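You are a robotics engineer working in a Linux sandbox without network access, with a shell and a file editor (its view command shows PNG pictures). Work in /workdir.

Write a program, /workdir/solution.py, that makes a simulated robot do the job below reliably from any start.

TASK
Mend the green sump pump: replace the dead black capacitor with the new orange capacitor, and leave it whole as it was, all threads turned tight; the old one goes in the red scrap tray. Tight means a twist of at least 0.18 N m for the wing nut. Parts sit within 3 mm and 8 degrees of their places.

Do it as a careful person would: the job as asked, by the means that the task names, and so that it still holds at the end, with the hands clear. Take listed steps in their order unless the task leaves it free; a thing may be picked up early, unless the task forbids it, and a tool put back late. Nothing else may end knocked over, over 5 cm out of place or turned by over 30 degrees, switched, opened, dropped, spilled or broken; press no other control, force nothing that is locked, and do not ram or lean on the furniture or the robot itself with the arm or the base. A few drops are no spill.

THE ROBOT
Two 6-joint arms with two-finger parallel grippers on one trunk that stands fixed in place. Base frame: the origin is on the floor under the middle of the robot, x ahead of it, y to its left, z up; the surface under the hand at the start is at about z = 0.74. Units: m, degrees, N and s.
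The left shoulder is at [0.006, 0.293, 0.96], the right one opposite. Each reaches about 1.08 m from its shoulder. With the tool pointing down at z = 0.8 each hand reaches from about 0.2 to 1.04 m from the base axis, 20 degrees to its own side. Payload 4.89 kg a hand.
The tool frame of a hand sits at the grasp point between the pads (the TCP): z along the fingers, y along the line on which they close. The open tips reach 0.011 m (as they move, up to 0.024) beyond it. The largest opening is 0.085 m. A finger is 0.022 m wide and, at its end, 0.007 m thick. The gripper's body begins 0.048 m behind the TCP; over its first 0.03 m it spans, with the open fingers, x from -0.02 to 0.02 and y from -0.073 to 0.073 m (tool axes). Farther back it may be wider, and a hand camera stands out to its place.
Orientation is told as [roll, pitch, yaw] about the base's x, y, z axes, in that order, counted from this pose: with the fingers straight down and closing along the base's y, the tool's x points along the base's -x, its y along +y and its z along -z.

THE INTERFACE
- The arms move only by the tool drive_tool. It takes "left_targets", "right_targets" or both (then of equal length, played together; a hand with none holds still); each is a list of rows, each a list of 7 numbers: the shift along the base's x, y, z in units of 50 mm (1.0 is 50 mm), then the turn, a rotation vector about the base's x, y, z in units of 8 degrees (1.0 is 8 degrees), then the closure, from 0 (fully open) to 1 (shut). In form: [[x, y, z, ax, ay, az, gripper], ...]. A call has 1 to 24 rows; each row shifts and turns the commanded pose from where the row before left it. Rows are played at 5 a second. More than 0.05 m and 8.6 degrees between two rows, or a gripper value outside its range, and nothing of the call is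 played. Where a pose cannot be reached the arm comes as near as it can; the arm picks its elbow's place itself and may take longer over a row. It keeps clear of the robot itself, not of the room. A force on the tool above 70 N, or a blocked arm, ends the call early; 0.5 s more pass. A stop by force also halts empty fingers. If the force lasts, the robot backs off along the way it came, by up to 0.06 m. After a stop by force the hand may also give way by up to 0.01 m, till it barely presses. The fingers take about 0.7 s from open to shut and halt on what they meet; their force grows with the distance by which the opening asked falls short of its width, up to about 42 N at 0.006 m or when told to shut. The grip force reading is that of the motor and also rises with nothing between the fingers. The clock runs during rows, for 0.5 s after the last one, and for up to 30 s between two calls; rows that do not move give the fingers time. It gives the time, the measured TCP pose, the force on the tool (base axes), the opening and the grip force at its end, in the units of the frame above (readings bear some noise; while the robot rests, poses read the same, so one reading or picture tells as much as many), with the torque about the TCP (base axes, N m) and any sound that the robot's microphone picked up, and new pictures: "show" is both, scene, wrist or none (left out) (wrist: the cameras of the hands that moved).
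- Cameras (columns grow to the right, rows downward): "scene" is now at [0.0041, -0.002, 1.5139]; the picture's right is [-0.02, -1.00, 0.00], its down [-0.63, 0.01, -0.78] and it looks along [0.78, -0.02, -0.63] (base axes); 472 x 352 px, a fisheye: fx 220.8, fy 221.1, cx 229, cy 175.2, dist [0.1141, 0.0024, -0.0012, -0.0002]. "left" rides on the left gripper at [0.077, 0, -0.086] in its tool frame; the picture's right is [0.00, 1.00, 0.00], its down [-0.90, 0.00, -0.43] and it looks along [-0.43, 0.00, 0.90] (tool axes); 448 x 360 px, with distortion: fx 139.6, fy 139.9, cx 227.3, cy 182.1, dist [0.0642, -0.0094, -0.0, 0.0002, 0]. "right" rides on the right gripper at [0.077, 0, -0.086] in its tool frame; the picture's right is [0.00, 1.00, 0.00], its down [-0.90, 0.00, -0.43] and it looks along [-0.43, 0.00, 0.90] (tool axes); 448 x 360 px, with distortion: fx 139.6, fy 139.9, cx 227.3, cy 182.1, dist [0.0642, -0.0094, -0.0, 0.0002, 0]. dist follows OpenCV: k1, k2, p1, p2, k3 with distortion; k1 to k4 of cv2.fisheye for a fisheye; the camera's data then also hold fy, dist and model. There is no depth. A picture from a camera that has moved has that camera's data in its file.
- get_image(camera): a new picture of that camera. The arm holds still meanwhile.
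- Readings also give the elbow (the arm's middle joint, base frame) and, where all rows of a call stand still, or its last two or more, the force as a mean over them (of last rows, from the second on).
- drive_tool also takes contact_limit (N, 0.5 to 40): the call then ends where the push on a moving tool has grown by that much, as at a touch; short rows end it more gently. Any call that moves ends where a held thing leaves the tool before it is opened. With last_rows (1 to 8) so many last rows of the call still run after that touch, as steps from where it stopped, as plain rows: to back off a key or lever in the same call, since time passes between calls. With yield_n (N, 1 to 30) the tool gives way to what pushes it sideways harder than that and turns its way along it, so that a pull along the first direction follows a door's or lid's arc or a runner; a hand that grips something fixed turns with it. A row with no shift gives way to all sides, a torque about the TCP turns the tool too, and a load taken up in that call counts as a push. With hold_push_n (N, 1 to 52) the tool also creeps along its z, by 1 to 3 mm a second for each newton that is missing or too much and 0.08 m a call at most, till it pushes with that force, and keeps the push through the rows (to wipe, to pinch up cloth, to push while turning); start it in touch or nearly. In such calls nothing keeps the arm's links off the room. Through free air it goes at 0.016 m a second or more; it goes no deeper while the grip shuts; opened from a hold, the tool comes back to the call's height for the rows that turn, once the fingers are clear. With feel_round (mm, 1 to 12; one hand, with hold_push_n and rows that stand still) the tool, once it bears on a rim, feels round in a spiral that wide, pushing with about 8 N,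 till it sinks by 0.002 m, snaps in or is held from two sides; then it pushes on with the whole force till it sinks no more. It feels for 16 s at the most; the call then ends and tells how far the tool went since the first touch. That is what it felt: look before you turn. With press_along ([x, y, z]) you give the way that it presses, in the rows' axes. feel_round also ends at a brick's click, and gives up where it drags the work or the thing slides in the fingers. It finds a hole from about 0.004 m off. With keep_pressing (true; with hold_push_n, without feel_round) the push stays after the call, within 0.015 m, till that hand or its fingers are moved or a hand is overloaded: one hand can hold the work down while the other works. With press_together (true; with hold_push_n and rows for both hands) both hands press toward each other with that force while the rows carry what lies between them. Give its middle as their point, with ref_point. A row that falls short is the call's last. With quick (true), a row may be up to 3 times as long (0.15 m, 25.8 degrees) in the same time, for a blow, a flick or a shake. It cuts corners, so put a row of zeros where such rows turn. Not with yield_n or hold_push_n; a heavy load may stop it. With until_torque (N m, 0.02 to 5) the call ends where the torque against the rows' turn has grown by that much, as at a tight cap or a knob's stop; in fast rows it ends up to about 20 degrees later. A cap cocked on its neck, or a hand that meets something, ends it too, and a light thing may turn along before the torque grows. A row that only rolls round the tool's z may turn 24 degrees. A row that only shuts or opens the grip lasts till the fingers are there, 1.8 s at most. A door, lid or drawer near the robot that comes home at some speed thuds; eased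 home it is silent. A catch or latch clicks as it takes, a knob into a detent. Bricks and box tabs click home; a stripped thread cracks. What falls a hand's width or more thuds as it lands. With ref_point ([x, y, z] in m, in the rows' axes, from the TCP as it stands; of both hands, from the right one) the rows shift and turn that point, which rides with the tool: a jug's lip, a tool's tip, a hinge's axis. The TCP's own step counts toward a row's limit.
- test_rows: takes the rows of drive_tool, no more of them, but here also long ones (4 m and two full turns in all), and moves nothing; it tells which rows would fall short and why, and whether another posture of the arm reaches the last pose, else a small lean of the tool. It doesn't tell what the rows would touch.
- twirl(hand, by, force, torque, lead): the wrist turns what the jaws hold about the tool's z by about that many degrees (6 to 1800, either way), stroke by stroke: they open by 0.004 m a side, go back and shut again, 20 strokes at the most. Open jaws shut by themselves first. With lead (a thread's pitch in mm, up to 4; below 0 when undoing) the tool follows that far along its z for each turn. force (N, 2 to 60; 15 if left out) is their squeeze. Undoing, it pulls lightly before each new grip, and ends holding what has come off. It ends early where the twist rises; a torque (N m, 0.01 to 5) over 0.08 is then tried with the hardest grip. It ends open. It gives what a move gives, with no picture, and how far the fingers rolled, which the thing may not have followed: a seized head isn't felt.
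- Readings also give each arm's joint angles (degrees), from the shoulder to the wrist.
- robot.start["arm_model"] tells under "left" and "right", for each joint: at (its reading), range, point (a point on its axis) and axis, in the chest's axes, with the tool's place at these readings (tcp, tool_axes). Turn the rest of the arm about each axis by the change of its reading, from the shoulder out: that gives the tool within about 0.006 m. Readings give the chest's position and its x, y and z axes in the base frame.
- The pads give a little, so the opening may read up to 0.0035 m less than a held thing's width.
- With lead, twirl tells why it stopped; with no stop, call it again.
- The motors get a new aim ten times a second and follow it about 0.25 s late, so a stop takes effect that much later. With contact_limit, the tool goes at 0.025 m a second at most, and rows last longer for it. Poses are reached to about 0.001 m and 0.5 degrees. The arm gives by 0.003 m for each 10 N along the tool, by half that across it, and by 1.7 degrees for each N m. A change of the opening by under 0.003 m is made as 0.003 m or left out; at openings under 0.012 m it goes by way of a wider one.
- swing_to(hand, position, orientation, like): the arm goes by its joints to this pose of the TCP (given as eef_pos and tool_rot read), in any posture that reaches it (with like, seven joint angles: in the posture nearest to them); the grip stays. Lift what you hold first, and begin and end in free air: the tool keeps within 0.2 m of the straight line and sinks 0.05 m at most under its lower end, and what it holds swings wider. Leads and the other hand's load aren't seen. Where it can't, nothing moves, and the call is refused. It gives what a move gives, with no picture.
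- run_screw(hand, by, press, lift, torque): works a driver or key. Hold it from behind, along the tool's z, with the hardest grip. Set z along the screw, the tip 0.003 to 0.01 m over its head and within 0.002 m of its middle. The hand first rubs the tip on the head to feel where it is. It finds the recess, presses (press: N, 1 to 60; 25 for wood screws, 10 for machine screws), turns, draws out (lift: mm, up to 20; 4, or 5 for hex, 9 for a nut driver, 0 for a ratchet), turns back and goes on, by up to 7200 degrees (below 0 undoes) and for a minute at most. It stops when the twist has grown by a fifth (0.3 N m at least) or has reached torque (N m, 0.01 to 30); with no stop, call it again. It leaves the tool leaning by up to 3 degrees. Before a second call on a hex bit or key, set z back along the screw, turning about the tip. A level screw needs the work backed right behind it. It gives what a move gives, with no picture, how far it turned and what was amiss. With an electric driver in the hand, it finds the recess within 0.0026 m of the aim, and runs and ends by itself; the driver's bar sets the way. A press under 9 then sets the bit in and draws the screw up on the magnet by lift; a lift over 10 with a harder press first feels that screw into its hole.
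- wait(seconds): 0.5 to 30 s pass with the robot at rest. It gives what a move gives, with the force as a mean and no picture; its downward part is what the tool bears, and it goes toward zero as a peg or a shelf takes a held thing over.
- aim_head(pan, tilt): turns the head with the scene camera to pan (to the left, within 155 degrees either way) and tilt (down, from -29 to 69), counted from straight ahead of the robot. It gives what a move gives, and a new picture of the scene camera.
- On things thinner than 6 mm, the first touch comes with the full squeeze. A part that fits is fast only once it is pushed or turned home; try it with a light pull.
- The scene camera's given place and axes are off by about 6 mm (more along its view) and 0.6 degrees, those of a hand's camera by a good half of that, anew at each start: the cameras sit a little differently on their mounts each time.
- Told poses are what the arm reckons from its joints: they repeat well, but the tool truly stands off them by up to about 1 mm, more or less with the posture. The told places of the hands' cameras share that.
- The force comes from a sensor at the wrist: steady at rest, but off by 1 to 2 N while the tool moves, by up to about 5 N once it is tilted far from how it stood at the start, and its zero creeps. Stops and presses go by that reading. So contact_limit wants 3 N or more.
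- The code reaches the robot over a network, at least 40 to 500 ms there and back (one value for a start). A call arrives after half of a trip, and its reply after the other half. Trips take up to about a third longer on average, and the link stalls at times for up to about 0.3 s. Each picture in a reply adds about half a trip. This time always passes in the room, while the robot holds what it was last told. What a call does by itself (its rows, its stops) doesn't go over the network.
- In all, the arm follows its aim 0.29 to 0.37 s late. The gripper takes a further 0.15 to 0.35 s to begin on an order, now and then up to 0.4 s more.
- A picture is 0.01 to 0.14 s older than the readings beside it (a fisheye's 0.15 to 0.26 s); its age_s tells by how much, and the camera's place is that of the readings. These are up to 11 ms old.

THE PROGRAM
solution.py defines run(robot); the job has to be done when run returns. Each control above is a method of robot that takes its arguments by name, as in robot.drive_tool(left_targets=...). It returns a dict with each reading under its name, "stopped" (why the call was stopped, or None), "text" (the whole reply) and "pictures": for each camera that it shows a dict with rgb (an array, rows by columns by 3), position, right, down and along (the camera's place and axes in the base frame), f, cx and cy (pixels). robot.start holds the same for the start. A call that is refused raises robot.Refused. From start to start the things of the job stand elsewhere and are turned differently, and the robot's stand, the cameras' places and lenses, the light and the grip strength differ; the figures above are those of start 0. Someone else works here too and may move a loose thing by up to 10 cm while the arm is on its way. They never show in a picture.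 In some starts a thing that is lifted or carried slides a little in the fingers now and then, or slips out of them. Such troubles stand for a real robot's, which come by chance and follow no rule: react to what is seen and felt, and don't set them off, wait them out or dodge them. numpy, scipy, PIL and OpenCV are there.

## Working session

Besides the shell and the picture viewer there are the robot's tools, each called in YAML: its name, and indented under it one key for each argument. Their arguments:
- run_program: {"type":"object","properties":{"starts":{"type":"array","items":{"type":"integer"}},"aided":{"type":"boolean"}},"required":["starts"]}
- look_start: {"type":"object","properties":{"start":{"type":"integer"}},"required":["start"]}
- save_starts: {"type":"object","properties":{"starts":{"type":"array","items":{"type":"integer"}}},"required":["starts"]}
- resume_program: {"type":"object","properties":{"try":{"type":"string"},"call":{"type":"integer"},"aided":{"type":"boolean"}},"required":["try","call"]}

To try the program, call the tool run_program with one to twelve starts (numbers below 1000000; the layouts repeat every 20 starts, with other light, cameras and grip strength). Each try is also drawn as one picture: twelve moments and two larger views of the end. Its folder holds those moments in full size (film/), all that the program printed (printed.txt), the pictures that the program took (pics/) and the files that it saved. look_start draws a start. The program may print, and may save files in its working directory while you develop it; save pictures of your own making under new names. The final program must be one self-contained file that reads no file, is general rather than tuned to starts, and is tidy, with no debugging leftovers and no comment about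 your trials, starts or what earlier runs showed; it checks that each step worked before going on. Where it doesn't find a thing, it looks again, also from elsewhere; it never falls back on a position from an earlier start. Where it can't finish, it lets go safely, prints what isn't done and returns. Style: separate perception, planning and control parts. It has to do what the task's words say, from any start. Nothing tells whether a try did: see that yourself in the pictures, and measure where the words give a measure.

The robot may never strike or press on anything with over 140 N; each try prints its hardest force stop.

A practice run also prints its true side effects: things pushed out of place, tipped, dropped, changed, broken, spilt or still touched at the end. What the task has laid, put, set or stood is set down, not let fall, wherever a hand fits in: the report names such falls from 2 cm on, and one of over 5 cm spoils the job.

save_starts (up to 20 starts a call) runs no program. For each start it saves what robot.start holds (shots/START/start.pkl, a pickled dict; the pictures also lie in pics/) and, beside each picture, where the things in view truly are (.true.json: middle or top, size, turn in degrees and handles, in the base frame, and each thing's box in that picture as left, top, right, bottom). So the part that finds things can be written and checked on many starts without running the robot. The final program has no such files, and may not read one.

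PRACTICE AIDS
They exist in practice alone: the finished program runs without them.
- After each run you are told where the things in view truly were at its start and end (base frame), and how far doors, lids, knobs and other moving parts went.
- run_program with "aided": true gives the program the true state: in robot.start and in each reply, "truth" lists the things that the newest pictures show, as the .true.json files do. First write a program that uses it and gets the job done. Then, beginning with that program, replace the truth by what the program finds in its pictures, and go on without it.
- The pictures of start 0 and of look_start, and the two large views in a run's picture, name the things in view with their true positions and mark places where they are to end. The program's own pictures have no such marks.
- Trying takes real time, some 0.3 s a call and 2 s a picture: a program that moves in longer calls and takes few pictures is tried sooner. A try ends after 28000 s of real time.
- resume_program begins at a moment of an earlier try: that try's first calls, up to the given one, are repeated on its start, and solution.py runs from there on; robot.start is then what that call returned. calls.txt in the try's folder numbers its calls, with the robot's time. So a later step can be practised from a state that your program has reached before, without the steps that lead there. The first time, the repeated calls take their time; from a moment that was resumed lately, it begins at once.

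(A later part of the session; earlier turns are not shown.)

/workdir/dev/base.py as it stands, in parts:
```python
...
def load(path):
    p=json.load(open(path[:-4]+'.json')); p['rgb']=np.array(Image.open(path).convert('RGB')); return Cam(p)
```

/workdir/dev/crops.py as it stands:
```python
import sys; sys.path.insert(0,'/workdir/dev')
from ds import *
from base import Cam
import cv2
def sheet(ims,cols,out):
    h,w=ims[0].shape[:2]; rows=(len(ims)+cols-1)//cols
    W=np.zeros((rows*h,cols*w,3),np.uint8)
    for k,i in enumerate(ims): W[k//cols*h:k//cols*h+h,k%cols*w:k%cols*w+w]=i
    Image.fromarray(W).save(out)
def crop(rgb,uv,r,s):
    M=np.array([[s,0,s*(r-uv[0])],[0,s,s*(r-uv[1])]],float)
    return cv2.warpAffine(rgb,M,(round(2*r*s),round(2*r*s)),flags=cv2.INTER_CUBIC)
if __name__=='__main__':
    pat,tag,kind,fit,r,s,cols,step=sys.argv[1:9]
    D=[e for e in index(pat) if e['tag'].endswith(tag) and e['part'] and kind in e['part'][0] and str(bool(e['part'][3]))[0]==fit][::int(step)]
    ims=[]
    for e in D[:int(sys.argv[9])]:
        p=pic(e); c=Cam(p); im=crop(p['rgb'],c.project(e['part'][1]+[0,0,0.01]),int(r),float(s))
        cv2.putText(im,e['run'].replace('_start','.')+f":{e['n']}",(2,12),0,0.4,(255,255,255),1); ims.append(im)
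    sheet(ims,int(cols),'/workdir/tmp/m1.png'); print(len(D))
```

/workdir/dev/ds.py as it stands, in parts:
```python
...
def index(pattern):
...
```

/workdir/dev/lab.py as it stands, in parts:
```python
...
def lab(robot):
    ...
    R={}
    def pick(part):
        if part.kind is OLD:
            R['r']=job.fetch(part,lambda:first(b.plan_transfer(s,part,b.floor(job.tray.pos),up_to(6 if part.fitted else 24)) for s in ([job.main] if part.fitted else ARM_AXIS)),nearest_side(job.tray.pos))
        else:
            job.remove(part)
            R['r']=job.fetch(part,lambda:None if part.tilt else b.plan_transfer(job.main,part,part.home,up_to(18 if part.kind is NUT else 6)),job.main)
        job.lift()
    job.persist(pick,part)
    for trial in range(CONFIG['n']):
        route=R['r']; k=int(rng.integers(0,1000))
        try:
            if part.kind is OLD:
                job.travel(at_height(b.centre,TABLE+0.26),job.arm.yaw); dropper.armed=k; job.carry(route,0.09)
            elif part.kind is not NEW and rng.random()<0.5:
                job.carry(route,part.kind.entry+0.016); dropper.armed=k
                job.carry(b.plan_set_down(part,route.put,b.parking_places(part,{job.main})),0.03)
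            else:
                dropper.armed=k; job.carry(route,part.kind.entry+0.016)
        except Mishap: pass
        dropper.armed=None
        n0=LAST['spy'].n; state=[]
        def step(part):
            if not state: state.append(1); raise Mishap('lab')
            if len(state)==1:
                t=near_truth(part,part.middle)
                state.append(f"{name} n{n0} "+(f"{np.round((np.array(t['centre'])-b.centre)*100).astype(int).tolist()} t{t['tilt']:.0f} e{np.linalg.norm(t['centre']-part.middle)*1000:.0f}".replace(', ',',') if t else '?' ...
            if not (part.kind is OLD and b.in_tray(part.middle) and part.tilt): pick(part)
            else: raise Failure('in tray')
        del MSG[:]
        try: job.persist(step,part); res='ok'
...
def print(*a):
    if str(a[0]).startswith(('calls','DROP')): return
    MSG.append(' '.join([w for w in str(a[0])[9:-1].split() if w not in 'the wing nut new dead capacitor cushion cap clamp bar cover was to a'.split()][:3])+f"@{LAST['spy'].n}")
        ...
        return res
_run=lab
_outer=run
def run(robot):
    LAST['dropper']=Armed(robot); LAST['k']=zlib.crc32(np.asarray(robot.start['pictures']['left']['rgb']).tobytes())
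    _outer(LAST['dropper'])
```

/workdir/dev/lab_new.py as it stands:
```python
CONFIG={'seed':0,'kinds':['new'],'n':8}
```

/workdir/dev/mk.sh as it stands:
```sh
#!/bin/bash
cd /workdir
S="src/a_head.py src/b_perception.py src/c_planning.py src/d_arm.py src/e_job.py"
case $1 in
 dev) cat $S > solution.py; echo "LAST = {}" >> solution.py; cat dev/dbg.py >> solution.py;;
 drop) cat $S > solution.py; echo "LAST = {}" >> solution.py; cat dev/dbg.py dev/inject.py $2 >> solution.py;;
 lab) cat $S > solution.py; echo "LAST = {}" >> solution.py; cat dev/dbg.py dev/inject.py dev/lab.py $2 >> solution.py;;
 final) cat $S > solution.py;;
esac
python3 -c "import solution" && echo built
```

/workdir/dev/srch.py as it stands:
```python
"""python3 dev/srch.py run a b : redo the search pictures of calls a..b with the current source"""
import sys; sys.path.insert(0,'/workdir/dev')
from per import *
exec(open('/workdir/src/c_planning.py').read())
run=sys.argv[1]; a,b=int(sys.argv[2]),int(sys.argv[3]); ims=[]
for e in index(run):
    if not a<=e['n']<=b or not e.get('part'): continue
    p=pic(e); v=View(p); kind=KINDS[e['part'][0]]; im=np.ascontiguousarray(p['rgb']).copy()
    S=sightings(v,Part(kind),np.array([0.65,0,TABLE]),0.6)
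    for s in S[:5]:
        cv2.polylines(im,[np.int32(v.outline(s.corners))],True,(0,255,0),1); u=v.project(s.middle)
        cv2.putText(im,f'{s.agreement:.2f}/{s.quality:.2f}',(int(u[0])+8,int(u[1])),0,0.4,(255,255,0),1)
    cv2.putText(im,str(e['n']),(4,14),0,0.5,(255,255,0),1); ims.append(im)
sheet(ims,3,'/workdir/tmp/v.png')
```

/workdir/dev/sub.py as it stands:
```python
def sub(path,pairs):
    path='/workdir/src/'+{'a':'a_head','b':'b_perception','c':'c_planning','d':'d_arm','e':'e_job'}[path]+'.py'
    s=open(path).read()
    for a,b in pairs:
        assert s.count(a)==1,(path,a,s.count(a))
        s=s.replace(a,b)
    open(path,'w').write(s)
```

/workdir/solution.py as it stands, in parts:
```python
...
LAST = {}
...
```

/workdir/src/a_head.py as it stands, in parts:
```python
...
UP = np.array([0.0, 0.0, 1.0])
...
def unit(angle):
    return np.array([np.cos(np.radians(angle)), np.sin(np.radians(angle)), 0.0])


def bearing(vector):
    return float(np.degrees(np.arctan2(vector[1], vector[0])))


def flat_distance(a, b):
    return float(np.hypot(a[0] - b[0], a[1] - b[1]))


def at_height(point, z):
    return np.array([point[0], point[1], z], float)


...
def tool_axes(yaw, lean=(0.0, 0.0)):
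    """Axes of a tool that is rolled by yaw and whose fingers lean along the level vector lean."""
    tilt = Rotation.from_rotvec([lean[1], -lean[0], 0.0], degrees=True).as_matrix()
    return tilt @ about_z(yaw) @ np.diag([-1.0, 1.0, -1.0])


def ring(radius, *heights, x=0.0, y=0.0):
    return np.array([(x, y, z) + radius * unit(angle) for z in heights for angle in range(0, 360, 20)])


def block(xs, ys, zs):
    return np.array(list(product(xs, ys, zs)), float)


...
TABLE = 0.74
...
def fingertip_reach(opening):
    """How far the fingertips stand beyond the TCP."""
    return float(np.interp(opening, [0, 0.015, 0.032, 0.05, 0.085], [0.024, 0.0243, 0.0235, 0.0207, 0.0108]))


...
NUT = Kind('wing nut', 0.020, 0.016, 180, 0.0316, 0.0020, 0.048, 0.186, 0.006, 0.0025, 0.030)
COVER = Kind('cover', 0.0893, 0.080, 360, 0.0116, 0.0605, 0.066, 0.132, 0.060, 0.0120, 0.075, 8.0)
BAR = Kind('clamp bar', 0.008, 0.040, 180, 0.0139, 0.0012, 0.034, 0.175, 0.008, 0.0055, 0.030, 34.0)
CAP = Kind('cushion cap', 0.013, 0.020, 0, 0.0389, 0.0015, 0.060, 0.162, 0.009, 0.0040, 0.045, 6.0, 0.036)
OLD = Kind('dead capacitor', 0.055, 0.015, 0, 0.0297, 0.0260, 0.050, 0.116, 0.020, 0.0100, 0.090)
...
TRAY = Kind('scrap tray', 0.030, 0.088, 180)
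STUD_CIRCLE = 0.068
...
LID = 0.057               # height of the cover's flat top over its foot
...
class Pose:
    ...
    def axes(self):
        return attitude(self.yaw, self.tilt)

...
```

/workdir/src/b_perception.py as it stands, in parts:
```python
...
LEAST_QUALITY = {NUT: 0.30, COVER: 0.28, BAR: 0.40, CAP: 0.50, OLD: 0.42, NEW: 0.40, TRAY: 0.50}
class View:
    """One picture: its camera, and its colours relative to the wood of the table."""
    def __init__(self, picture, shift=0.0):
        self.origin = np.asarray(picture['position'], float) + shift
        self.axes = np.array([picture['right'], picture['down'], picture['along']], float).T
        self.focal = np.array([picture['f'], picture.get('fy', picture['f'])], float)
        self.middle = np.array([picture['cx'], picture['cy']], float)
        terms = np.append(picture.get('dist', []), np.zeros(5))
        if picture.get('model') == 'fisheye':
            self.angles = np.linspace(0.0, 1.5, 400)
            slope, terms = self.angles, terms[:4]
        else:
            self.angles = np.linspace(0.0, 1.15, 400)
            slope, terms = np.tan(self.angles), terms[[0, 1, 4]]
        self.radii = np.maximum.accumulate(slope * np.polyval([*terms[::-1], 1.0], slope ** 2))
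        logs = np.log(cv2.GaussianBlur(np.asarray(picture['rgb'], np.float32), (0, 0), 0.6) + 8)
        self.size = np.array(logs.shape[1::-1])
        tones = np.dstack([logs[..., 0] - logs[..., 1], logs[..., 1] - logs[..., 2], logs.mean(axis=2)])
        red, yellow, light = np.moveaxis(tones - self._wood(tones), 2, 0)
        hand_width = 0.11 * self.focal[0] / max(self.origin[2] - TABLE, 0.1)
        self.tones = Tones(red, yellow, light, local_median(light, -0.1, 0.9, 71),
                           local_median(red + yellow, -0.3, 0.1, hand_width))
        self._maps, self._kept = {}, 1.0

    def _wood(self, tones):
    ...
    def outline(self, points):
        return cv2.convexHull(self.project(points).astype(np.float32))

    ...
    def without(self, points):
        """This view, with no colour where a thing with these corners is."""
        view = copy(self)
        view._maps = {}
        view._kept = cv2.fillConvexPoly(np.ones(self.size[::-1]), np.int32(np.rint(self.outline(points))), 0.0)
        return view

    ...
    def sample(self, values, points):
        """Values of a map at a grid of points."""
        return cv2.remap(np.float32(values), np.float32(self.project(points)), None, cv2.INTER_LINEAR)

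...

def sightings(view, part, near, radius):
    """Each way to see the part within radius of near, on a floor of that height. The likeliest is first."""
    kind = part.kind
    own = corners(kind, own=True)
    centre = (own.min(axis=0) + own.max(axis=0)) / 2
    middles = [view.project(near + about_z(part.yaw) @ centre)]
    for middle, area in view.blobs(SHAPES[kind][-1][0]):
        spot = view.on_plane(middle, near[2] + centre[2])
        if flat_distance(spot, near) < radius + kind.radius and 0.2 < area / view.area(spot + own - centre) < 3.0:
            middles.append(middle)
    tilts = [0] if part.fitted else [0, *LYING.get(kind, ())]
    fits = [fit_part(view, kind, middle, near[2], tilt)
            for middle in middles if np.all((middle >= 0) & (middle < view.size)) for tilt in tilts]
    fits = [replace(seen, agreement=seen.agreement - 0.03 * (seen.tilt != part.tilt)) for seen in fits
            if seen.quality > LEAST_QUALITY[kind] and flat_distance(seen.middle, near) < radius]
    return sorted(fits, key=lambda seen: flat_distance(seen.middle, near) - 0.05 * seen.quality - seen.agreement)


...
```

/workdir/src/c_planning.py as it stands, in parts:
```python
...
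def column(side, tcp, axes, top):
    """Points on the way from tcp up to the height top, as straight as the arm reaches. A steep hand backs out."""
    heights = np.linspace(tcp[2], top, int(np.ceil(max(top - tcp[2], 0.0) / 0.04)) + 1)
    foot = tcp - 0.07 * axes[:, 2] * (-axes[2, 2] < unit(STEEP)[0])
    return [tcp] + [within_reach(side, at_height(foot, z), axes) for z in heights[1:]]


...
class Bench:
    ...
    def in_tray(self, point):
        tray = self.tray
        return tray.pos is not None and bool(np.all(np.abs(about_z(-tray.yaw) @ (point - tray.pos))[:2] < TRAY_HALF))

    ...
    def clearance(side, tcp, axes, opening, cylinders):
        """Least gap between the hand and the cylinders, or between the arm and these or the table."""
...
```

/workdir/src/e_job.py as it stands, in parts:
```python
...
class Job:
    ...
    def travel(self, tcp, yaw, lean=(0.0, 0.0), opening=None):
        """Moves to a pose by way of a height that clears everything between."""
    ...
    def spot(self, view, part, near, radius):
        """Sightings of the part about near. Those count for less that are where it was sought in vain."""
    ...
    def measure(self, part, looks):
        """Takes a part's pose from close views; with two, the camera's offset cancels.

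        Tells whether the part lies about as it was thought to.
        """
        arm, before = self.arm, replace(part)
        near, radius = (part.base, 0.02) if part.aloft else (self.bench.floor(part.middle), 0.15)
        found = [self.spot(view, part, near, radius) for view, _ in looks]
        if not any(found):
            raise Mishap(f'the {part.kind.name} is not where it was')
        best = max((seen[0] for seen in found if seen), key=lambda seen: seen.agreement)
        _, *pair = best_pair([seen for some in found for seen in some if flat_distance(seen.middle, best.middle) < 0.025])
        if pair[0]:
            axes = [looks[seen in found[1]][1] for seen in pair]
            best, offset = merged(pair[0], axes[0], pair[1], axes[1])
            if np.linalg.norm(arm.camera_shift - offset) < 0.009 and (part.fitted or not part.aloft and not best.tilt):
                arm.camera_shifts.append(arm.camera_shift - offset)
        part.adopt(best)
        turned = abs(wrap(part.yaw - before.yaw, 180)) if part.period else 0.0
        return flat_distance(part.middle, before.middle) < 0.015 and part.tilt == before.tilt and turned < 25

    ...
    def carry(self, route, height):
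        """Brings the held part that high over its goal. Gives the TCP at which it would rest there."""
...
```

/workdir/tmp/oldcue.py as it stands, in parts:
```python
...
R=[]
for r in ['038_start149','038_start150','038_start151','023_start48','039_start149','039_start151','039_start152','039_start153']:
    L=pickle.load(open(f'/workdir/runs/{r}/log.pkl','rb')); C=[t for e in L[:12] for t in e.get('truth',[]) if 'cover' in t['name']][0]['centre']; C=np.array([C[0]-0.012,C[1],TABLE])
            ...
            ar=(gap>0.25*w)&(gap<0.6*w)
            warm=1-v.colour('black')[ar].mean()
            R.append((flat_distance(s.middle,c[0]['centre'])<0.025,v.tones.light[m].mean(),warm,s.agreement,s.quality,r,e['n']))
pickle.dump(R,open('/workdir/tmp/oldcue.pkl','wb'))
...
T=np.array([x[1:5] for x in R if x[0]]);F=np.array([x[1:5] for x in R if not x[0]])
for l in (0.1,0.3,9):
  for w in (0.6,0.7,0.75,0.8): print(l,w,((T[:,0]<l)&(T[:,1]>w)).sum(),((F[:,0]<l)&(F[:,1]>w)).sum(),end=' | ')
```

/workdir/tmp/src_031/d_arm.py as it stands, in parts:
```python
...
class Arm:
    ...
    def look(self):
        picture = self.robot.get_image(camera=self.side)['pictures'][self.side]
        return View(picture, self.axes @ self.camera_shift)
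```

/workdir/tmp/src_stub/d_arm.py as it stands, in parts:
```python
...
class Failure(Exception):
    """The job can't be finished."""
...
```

```bash
cd /workdir && sed -i "s/warm=1-v.colour('black')\[ar\].mean()/warm=(v.tones.red+v.tones.yellow>-0.15)[ar].mean()/; s/for w in (0.6,0.7,0.75,0.8)/for w in (0.4,0.5,0.6,0.7,0.8)/; s/for l in (0.1,0.3,9)/for l in (0.05,9)/" tmp/oldcue.py && python3 tmp/oldcue.py && python3 - <<'E'
import pickle,numpy as np
R=pickle.load(open('/workdir/tmp/oldcue.pkl','rb'))
print()
print([tuple(np.round(x[1:5],2).tolist())+(x[5][-3:],x[6]) for x in R if not x[0] and x[2]>0.6 and x[1]<0.05 and x[3]+x[4]>1.35][:20])
E
```

```text
True 58
[[-0.63 -0.59 -0.4  -0.23 -0.16 -0.04  0.01]
 [ 0.72  0.88  0.94  1.    1.    1.    1.  ]
 [ 0.62  0.72  0.84  0.89  0.93  0.96  0.99]
 [ 0.44  0.54  0.66  0.74  0.8   0.86  0.88]]
False 123
[[-0.82 -0.64 -0.36  0.01  0.11  0.27  0.35]
 [ 0.39  0.64  0.83  0.87  0.98  1.    1.  ]
 [ 0.61  0.62  0.72  0.78  0.85  0.9   0.93]
 [ 0.42  0.43  0.46  0.53  0.6   0.68  0.73]]
0.05 0.4 58 71 | 0.05 0.5 58 71 | 0.05 0.6 58 66 | 0.05 0.7 58 62 | 0.05 0.8 56 55 | 9 0.4 58 122 | 9 0.5 58 122 | 9 0.6 58 117 | 9 0.7 58 109 | 9 0.8 56 99 | 
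[(-0.72, 0.85, 0.92, 0.46, '149', 201), (-0.5, 0.95, 0.86, 0.68, '149', 223), (-0.42, 0.99, 0.9, 0.73, '149', 313), (-0.21, 1.0, 0.76, 0.6, '150', 165), (-0.53, 1.0, 0.82, 0.64, '150', 167), (-0.55, 1.0, 0.83, 0.66, '150', 191), (-0.14, 1.0, 0.79, 0.6, '150', 213), (-0.52, 1.0, 0.82, 0.64, '150', 215), (-0.29, 1.0, 0.76, 0.65, '150', 237), (-0.58, 1.0, 0.85, 0.67, '150', 239), (-0.56, 0.96, 0.7, 0.68, '150', 239), (-0.71, 0.99, 0.89, 0.62, '151', 353), (-0.15, 0.89, 0.76, 0.65, 't48', 156), (-0.17, 0.81, 0.93, 0.69, 't48', 161), (-0.63, 0.84, 0.91, 0.45, '151', 188), (-0.61, 1.0, 0.83, 0.64, '152', 159), (-0.34, 0.92, 0.75, 0.65, '152', 161), (-0.6, 1.0, 0.82, 0.61, '152', 165), (-0.44, 1.0, 0.86, 0.67, '152', 165), (-0.47, 0.99, 0.88, 0.69, '152', 184)]
```

```bash
cd /workdir/dev && python3 - <<'E'
from sub import sub
sub('b',[("""        self._maps, self._kept = {}, 1.0
""","""        self._maps, self._kept = {}, np.ones(red.shape)
"""),
("""        view._kept = cv2.fillConvexPoly(np.ones(self.size[::-1]), np.int32(np.rint(self.outline(points))), 0.0)
""","""        view._kept = cv2.fillConvexPoly(self._kept.copy(), np.int32(np.rint(self.outline(points))), 0.0)
"""),
("""            if seen.quality > LEAST_QUALITY[kind] and flat_distance(seen.middle, near) < radius]
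""","""            if seen.quality > LEAST_QUALITY[kind] and flat_distance(seen.middle, near) < radius
            and (kind is not OLD or looks_dark(view, seen))]
"""),
("""def sightings(view, part, near, radius):""","""def looks_dark(view, seen):
    \"\"\"Tells whether the part is darker than the wood, as grey paper and metal are not.\"\"\"
    points = np.array([seen.pos + ring(0.010, height) @ seen.axes.T for height in np.linspace(0.008, 0.047, 6)])
    return view.sample(view.tones.light, points).mean() < 0.05


def sightings(view, part, near, radius):"""),
])
sub('d',[("""        picture = self.robot.get_image(camera=self.side)['pictures'][self.side]
        return View(picture, self.axes @ self.camera_shift)
""","""        \"\"\"A view from the hand, in which its own fingers are left out.\"\"\"
        view = View(self.robot.get_image(camera=self.side)['pictures'][self.side], self.axes @ self.camera_shift)
        tip = fingertip_reach(self.width)
        finger = np.vstack([block((-0.011, 0.011), (0.0, 0.008), [tip]), block((-0.011, 0.011), (0.0, 0.016), [tip - 0.04])])
        for side in (1, -1):
            view = view.without(self.pos + ((finger + (0.0, self.width / 2, 0.0)) * (1, side, 1)) @ self.axes.T)
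        return view
""")])
sub('e',[("""        found = [self.spot(view, part, near, radius) for view, _ in looks]
""","""        found = [[seen for seen in self.spot(view, part, near, radius) if seen.tilt or part.kind is not OLD]
                 for view, _ in looks]
""")])
E
cd .. && cat > tmp/fm.py <<'E'
import sys; sys.path.insert(0,'/workdir/dev')
from per import *
ims=[]
for run,ns in (('039_start152',(159,167)),('031_start142',(170,))):
  for e in index(run):
    if e['n'] not in ns: continue
    p=pic(e); v=View(p); im=p['rgb'].copy(); h=list(e['pics'])[0]
    pos=np.array(e[h+'_eef_pos']); ax=Rotation.from_euler('xyz',e[h+'_tool_rot'],degrees=True).as_matrix()@tool_axes(0.0); w=e[h+'_width']
    tip=fingertip_reach(w); finger=np.vstack([block((-0.011,0.011),(0.0,0.008),[tip]),block((-0.011,0.011),(0.0,0.016),[tip-0.04])])
    for s in (1,-1): cv2.polylines(im,[np.int32(np.rint(v.outline(pos+((finger+(0,w/2,0))*(1,s,1))@ax.T)))],True,(0,255,0),1)
    ims.append(im)
sheet(ims,3,'/workdir/tmp/v.png')
E
python3 tmp/fm.py
```

```text
Traceback (most recent call last):
  File "/workdir/tmp/fm.py", line 7, in <module>
    p=pic(e); v=View(p); im=p['rgb'].copy(); h=list(e['pics'])[0]
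                                                    ~^^^^^^^^
KeyError: 'pics'
```

View /workdir/tmp/v.png

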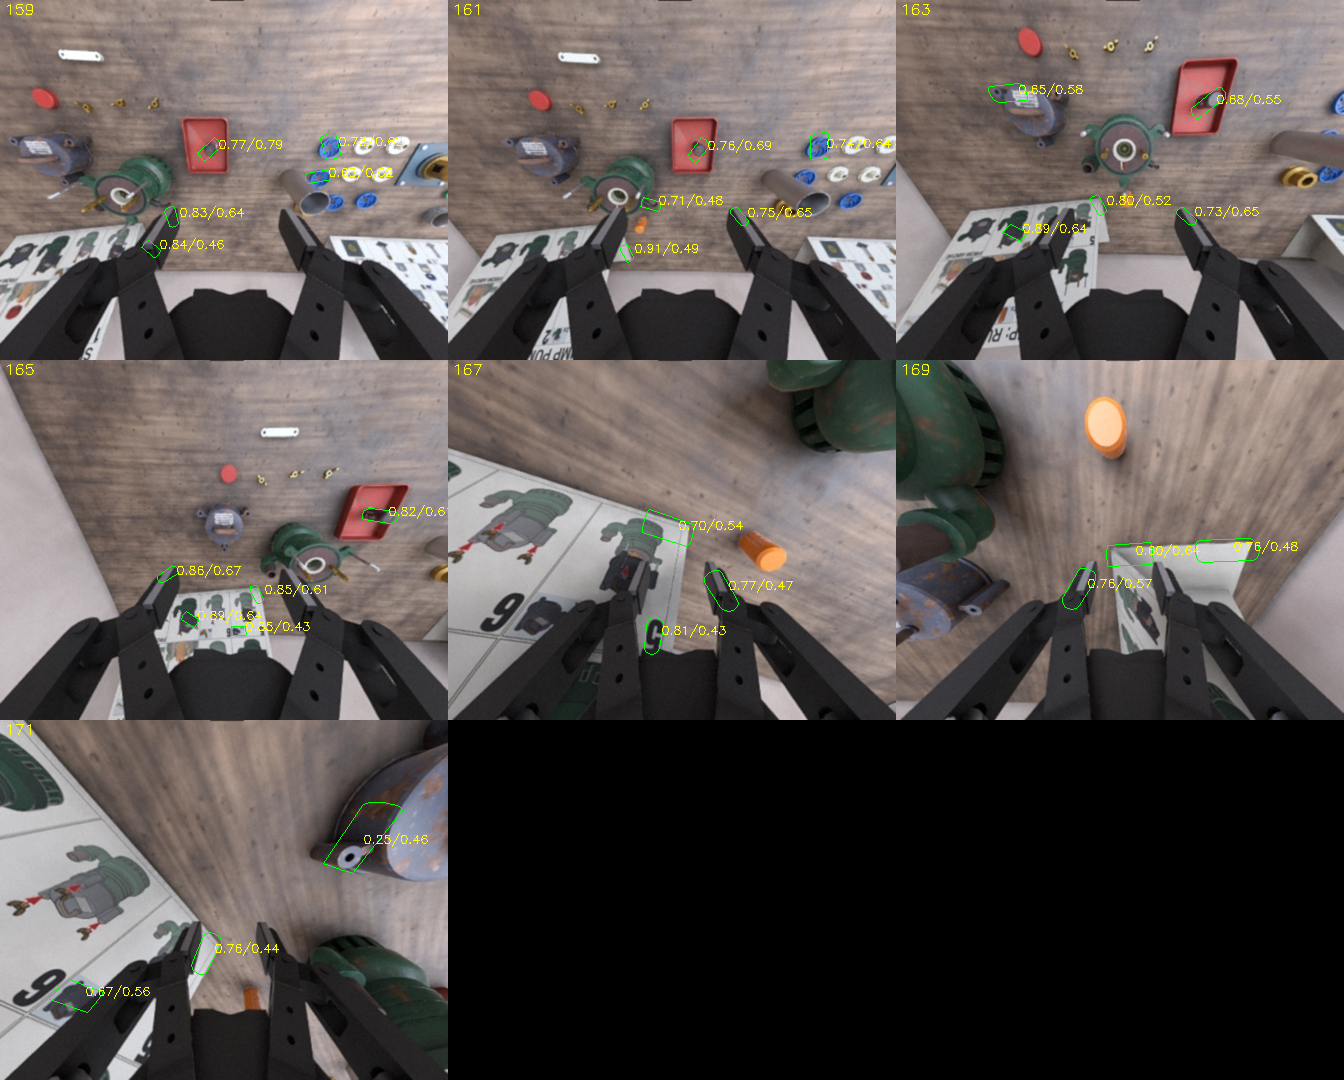

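```bash
cd /workdir && grep -n "def index" -A22 dev/crops.py | head -50; python3 - <<'E'
import pickle
L=pickle.load(open('/workdir/runs/039_start152/log.pkl','rb')); print(L[158].keys())
E
```

```text
dict_keys(['stopped', 'text', 'taken', 'truth', 'pics', 'n', 'fn', 'kw', 'tags', 'part'])
```

```bash
cd /workdir && python3 - <<'E'
s=open('tmp/fm.py').read()
s=s.replace("h=list(e['pics'])[0]","import pickle; L=pickle.load(open(f'/workdir/runs/{run}/log.pkl','rb')); h=L[e['n']-1]['kw']['camera']; e=L[e['n']-2]")
open('tmp/fm.py','w').write(s)
E
python3 tmp/fm.py
```

```text
(no output)
```

View /workdir/tmp/v.png

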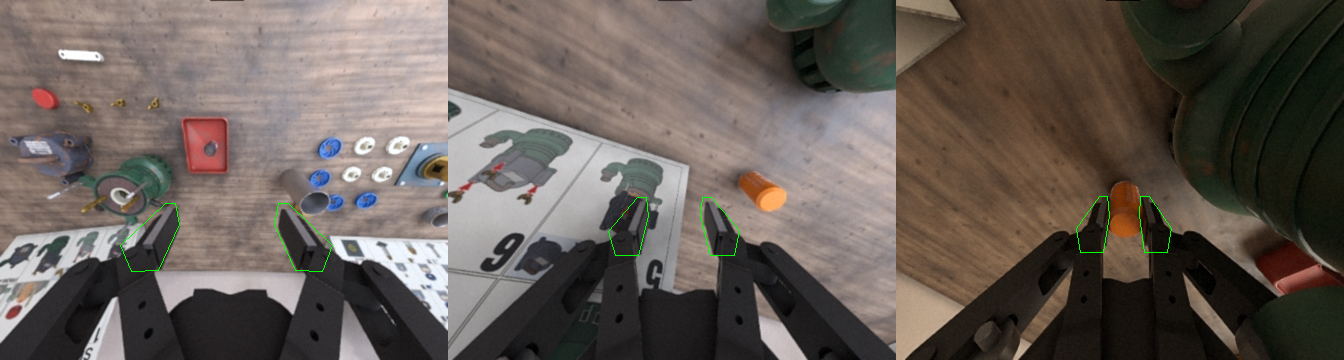

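```bash
cd /workdir && sed -i 's/block((-0.011, 0.011), (0.0, 0.016), \[tip - 0.04\])/block((-0.011, 0.011), (0.0, 0.012), [tip - 0.04])/' src/d_arm.py && python3 - <<'E'
s=open('dev/lab.py').read()
s=s.replace("job.travel(at_height(b.centre,TABLE+0.26),job.arm.yaw); dropper.armed=k; job.carry(route,0.09)",
"job.travel(at_height(b.centre+rng.uniform(0.02,0.12)*unit(bearing(job.tray.pos-b.centre)),TABLE+0.26),job.arm.yaw); dropper.armed=1; job.carry(route,0.09)")
s=s.replace("""            if not (part.kind is OLD and b.in_tray(part.middle) and part.tilt): pick(part)
            else: raise Failure('in tray')
""","""            pick(part)
""")
open('dev/lab.py','w').write(s)
E
dev/mk.sh lab dev/lab_old.py
```

```text
built
```

run_program:
  starts: [152,154,155]
  aided: true

```text
start 152: the program ran to its end; ended at 1312 s after 463 calls; force stops 0; side effects: sump cap dead was dropped, not set down; picture: runs/040_start152/film.png
truly, at the start (base frame, m): new orange capacitor middle [0.864, -0.07, 0.767], turned 19.0 degrees; sump pump cover middle [0.707, -0.08, 0.918], turned -90.0 degrees; wing nut middle [0.661, -0.021, 0.93], turned -90.0 degrees; wing nut middle [0.661, -0.139, 0.93], turned -90.0 degrees; red scrap tray top [0.61, 0.089, 0.744], turned -89.0 degrees
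truly, at the end (base frame, m): new orange capacitor middle [0.864, -0.07, 0.767], turned 19.0 degrees; red cushion cap middle [0.515, -0.27, 0.746], turned -157.0 degrees; sump pump cover middle [0.646, -0.28, 0.786], turned -90.0 degrees; clamp bar middle [0.434, -0.16, 0.744], turned -90.0 degrees; wing nut middle [0.515, -0.109, 0.75], turned -66.0 degrees; wing nut middle [0.525, -0.19, 0.75], turned 50.0 degrees; wing nut middle [0.514, -0.03, 0.75], turned -49.0 degrees; dead black capacitor middle [0.475, 0.04, 0.785], turned 149.0 degrees; red scrap tray top [0.449, 0.095, 0.744], turned -91.0 degrees
old n151 [-7,14,3] t0 e5 b0 ok +55 t90 left fingers@184
old n208 [-17,32,2] t90 e13 b0 ok +27 t90 
old n237 [-15,33,2] t90 e552 b0 FAIL the trouble keeps coming back +220 t90 no way found@268|fingers did not@306|fingers did not@339|fingers met something@397|fingers met something@426|fingers met something@457

start 154: the program ran to its end; ended at 1648 s after 561 calls; force stops 0; side effects: sump cap dead was dropped, not set down; picture: runs/040_start154/film.png
truly, at the start (base frame, m): new orange capacitor middle [0.651, -0.226, 0.767], turned 28.0 degrees; sump pump cover middle [0.757, -0.03, 0.918], turned -90.0 degrees; wing nut middle [0.813, -0.03, 0.93], turned -90.0 degrees; wing nut middle [0.711, 0.029, 0.93], turned -90.0 degrees; wing nut middle [0.711, -0.089, 0.93], turned -90.0 degrees; red scrap tray top [0.618, 0.179, 0.744], turned -80.0 degrees; red scrap tray middle [0.618, 0.179, 0.755], turned -80.0 degrees
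truly, at the end (base frame, m): new orange capacitor middle [0.651, -0.226, 0.767], turned 28.0 degrees; red cushion cap middle [0.493, -0.098, 0.746], turned -91.0 degrees; sump pump cover middle [0.525, -0.261, 0.786], turned -90.0 degrees; clamp bar middle [0.754, -0.22, 0.744], turned 0.0 degrees; wing nut middle [0.549, -0.064, 0.746], turned -83.0 degrees; wing nut middle [0.564, -0.224, 0.75], turned 97.0 degrees; wing nut middle [0.564, 0.02, 0.75], turned -49.0 degrees; dead black capacitor middle [0.103, 0.17, 0.061], turned 94.0 degrees; red scrap tray top [0.618, 0.183, 0.744], turned -81.0 degrees
old n151 [10,23,2] t90 e6 b90 ok +17 t90 
old n170 [-4,-8,2] t90 e15 b0 ok +52 t90 fingers did not@206
old n224 [-3,-14,2] t90 e12 b90 ok +25 t90 
old n251 [-18,-7,2] t90 e6 b90 ok +45 t90 fingers met something@268
old n298 [-29,10,2] t90 e8 b90 ok +26 t90 
old n326 [-7,14,3] t0 e6 b0 ok +26  
old n354 [-8,6,2] t90 e3 b90 ok +32 t90 
old n388 [-64,20,-68] t90 e955 b0 FAIL the trouble keeps coming back +162  no way found@415|no way found@436|is not where@467|no way found@488|is not where@522|is not where@550

start 155: the program ran to its end; ended at 828 s after 283 calls; force stops 0; side effects: sump cap dead on the floor; sump cap dead was dropped, not set down; picture: runs/040_start155/film.png
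truly, at the start (base frame, m): new orange capacitor middle [0.594, -0.104, 0.767], turned -101.0 degrees; sump pump cover middle [0.707, 0.02, 0.918], turned -90.0 degrees; wing nut middle [0.661, 0.079, 0.93], turned -90.0 degrees; wing nut middle [0.661, -0.039, 0.93], turned -90.0 degrees; red scrap tray top [0.575, 0.202, 0.744], turned -96.0 degrees; red scrap tray middle [0.575, 0.202, 0.755], turned -96.0 degrees; green sump pump middle [0.703, 0.008, 0.836], turned -90.0 degrees
truly, at the end (base frame, m): new orange capacitor middle [0.598, -0.106, 0.767], turned -105.0 degrees; red cushion cap middle [0.715, 0.23, 0.746], turned 0.0 degrees; sump pump cover middle [0.407, 0.221, 0.786], turned -90.0 degrees; clamp bar middle [0.425, 0.01, 0.744], turned -90.0 degrees; wing nut middle [0.515, 0.05, 0.75], turned 72.0 degrees; wing nut middle [0.508, -0.039, 0.75], turned 56.0 degrees; wing nut middle [0.455, 0.1, 0.75], turned -63.0 degrees; dead black capacitor middle [-0.468, -0.37, 0.015], turned -1.0 degrees; red scrap tray top [0.575, 0.202, 0.744], turned -96.0 degrees
old n157 [-10,-2,2] t90 e3 b90 ok +17 t90 
old n176 [-16,-12,3] t0 e7 b0 ok +22  
old n200 ? b0 FAIL the dead capacitor was not found +77 t90 is not where@227|no way found@255
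```

```bash
cd /workdir && python3 dev/story.py 040_start152 237 345 | grep -v -e free_hand -e sits_in -e use/rest | cut -c1-130; python3 dev/srch.py 040_start152 244 262
```

```text
237 lab/carry l[624 68 983] r[0 -0 -66] w0.0 F[0 0 1] stopped in row 1: the held thing left the tool B(538 220 755 y114 t90) T(540
263 lab/recover/search r[624 19 1050] r[0 0 150] w85.3 B(695 -80 876 y90 t0) T(540 252 755 y179 t90)
267 ep/pick/park/take/look_closely r[698 -277 839] r[-0 -0 0] w50.4 B(698 -276 740 y0 t0) T(540 252 755 y179 t90)
289 lab/recover/search r[678 -334 1050] r[0 0 150] w85.3 B(688 -258 755 y-109 t90) T(540 252 755 y179 t90)
301 ep/pick/park/take/look_closely r[584 -297 902] r[-0 -0 -66] w50.4 B(572 -272 819 y-66 t90) T(540 252 755 y179 t90)
304 lab/step/pick/park/take/grip r[593 -297 902] r[0 0 11] w80.3 B(598 -324 819 y101 t90) T(540 252 755 y179 t90)
305 step/pick/park/take/grip/lower r[593 -297 824] r[0 0 11] w80.3 B(598 -324 819 y101 t90) T(540 252 755 y179 t90)
306 lab/step/pick/park/take/grip r[593 -297 824] r[0 0 11] w0.0 B(598 -324 819 y101 t90) T(540 252 755 y179 t90)
327 lab/recover/search r[593 -347 1050] r[-0 0 150] w85.3 B(598 -324 819 y101 t90) T(540 252 755 y179 t90)
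331 ab/step/pick/take/look_closely r[684 -287 885] r[0 -0 28] w50.4 B(709 -275 802 y-152 t90) T(540 252 755 y179 t90)
335 ep/pick/park/take/look_closely r[669 -291 885] r[0 -0 1] w50.4 B(650 -310 802 y46 t90) T(540 252 755 y179 t90)
337 lab/step/pick/park/take/grip r[669 -290 885] r[0 -0 2] w83.2 B(650 -311 802 y47 t90) T(540 252 755 y179 t90)
338 step/pick/park/take/grip/lower r[669 -291 809] r[0 -0 2] w83.2 F[0 -1 2] touch B(650 -311 802 y47 t90) T(540 252 755 y179 t90)
339 lab/step/pick/park/take/grip r[669 -291 823] r[0 -0 2] w0.0 B(650 -311 802 y47 t90) T(540 252 755 y179 t90)
344 lab/recover/search r[669 -341 1050] r[0 -0 0] w85.3 B(650 -311 802 y47 t90) T(540 252 755 y179 t90)
```

View /workdir/tmp/v.png

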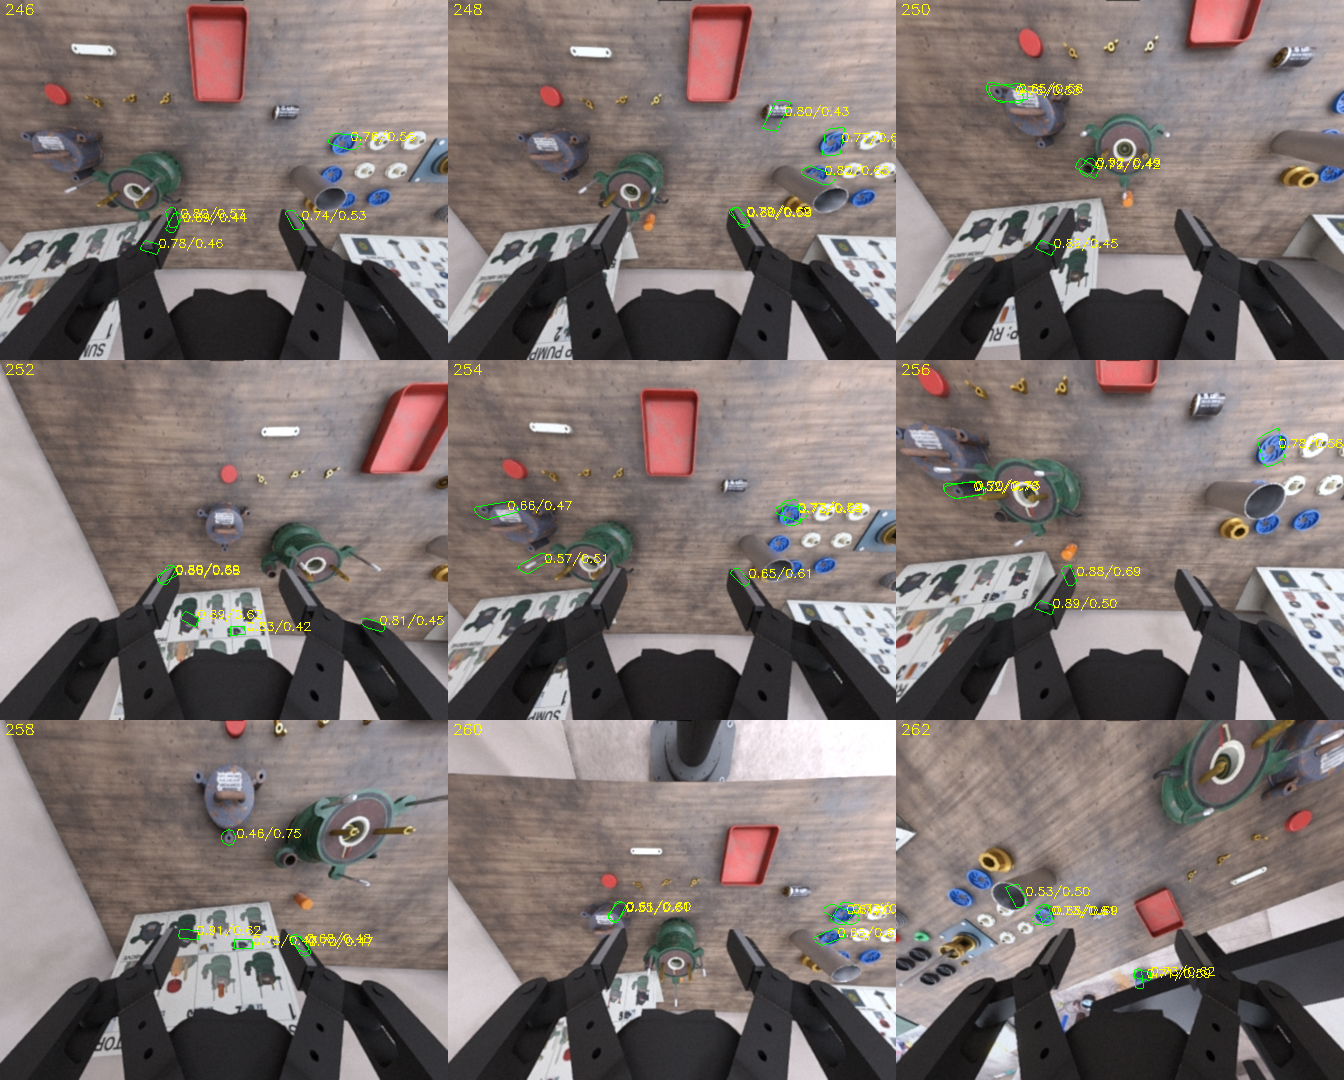

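```bash
cd /workdir && python3 dev/story.py 040_start152 160 186 | grep -v -e free_hand -e sits_in -e use/rest | cut -c1-130; python3 - <<'E'
import pickle
L=pickle.load(open('/workdir/runs/040_start152/log.pkl','rb')); prev=None
for e in L[150:240]:
    t=[t['top'] for t in e.get('truth',[]) if 'tray' in t['name'] and 'top' in t]
    if t and t[0]!=prev: print(e['n'],t[0],end=';'); prev=t[0]
E
sed -i "s/v.tones.light\[m\].mean()/np.percentile(v.sample(v.tones.light,np.array([s.pos+ring(0.012,h)@s.axes.T for h in np.linspace(0.008,0.047,6)])),15)/; s/'039_start153'\]/'039_start153','040_start152','040_start154']/; s/^R=\[\]/R=[]; looks_dark=lambda v,s:True/; s/for l in (0.05,9)/for l in (-0.3,-0.2,-0.1,0)/; s/for w in (0.4,0.5,0.6,0.7,0.8)/for w in (0.0,)/; s/^from per import \*/import per; from per import *; per.looks_dark=lambda v,s:True/" tmp/oldcue.py && python3 tmp/oldcue.py
```

```text
162 lab/recover/search r[715 -80 1050] r[0 -0 -0] w85.3 B(695 -80 876 y90 t0) T(627 62 771 y-90 t0)
165 ab/step/pick/take/look_closely l[630 64 839] r[-0 0 -90] w50.4 B(630 65 740 y0 t0) T(627 62 771 y-90 t0)
175 ep/pick/park/take/look_closely l[606 51 842] r[0 0 -33] w83.2 B(600 77 759 y-78 t90) T(627 62 771 y-90 t0)
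179 lab/step/pick/park/take/grip l[638 59 843] r[-0 0 -1] w64.4 B(664 51 759 y164 t90) T(627 62 771 y-90 t0)
180 step/pick/park/take/grip/lower l[638 59 772] r[-0 0 -1] w64.4 B(664 51 759 y164 t90) T(627 62 771 y-90 t0)
181 lab/step/pick/park/take/grip l[638 59 773] r[-0 0 -1] w32.0 B(664 51 759 y164 t90) T(625 60 772 y-94 t0)
182 lab/step/pick/park/lift l[638 59 801] r[-0 -0 -1] w31.7 B(664 51 759 y164 t90) T(625 61 800 y-96 t1)
184 /step/pick/park/set_down/carry l[474 41 800] r[-0 0 -1] w2.9 B(664 51 759 y164 t90) T(404 127 775 y-99 t71)
151 [0.61, 0.089, 0.744];181 [0.609, 0.097, 0.744];182 [0.606, 0.096, 0.772];183 [0.443, 0.078, 0.859];184 [0.447, 0.095, 0.759];185 [0.448, 0.095, 0.744];True 71
[[-1.13 -1.07 -0.69 -0.5  -0.39 -0.28 -0.18]
 [ 0.72  0.89  0.97  1.    1.    1.    1.  ]
 [ 0.62  0.72  0.83  0.88  0.92  0.96  0.99]
 [ 0.44  0.52  0.65  0.74  0.8   0.86  0.88]]
False 180
[[-1.38 -1.13 -0.82 -0.3  -0.07  0.14  0.31]
 [ 0.39  0.66  0.83  0.88  0.98  1.    1.  ]
 [ 0.6   0.62  0.71  0.78  0.85  0.9   0.93]
 [ 0.42  0.44  0.48  0.53  0.61  0.69  0.8 ]]
-0.3 0.0 65 90 | -0.2 0.0 70 96 | -0.1 0.0 71 116 | 0 0.0 71 152 | 
```

```bash
cd /workdir/dev && python3 - <<'E'
from sub import sub
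sub('b',[("""    \"\"\"Tells whether the part is darker than the wood, as grey paper and metal are not.\"\"\"
    points = np.array([seen.pos + ring(0.010, height) @ seen.axes.T for height in np.linspace(0.008, 0.047, 6)])
    return view.sample(view.tones.light, points).mean() < 0.05
""","""    \"\"\"Tells whether some of a capacitor is darker than the wood, as grey paper is not.\"\"\"
    points = np.array([seen.pos + ring(0.012, height) @ seen.axes.T for height in np.linspace(0.008, 0.047, 6)])
    return np.percentile(view.sample(view.tones.light, points), 15) < -0.12
""")])
sub('a',[("""    COVER: [*(('hole', STUD_CIRCLE * unit(angle) + ring(0.0036, 0.048)) for angle in (30, 150, 270)),
""","""    COVER: [('any', np.vstack([ring(0.056, 0.0, LID), *(ear + ring(0.014, 0.0) for ear in EARS)])),
            *(('hole', ear + ring(0.0036, 0.0)) for ear in EARS),
"""),
("HANDLE = (","EARS = [STUD_CIRCLE * unit(angle) + 0.048 * UP for angle in (30, 150, 270)]\nHANDLE = (")])
sub('c',[("""        ears = [(STUD_CIRCLE * unit(part.yaw + angle), 0.012, LID - 0.008) for angle in (30, 150, 270)]
""","""        ears = [(part.axes @ ear, 0.012, ear[2]) for ear in EARS]
"""),
("""        if part.kind is not TRAY and part is not cover:
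""","""        if part.kind in (NUT, BAR, CAP):
"""),
("""        room = 1.0
        for point in [tcp, *column(grasp.side, tcp + UP * 0.04, axes, TABLE + 0.27)]:
            room = min(room, self.clearance(grasp.side, point, axes, opening, cylinders))
""","""        room = 1.0
        shutting = [(tcp, opening - by) for by in (0.0, 0.01, 0.02)]
        for point, width in shutting + [(point, opening) for point in column(grasp.side, tcp + UP * 0.04, axes, TABLE + 0.27)]:
            room = min(room, self.clearance(grasp.side, point, axes, width, cylinders))
""")])
E
cd .. && python3 - <<'E'
s=open('dev/lab.py').read()
s=s.replace("""+f" b{part.tilt}")""","""+f" b{part.tilt} m{LAST.get('merit',0):.2f}"); LAST['merit']=0""")
s=s.replace("_run=lab\n","""_run=lab
_bp=best_pair
def best_pair(seen):
    r=_bp(seen)
    if inspect.currentframe().f_back.f_code.co_name=='search': LAST['merit']=r[0]
    return r
""")
open('dev/lab.py','w').write(s)
E
dev/mk.sh lab dev/lab_new.py
```

```text
built
```

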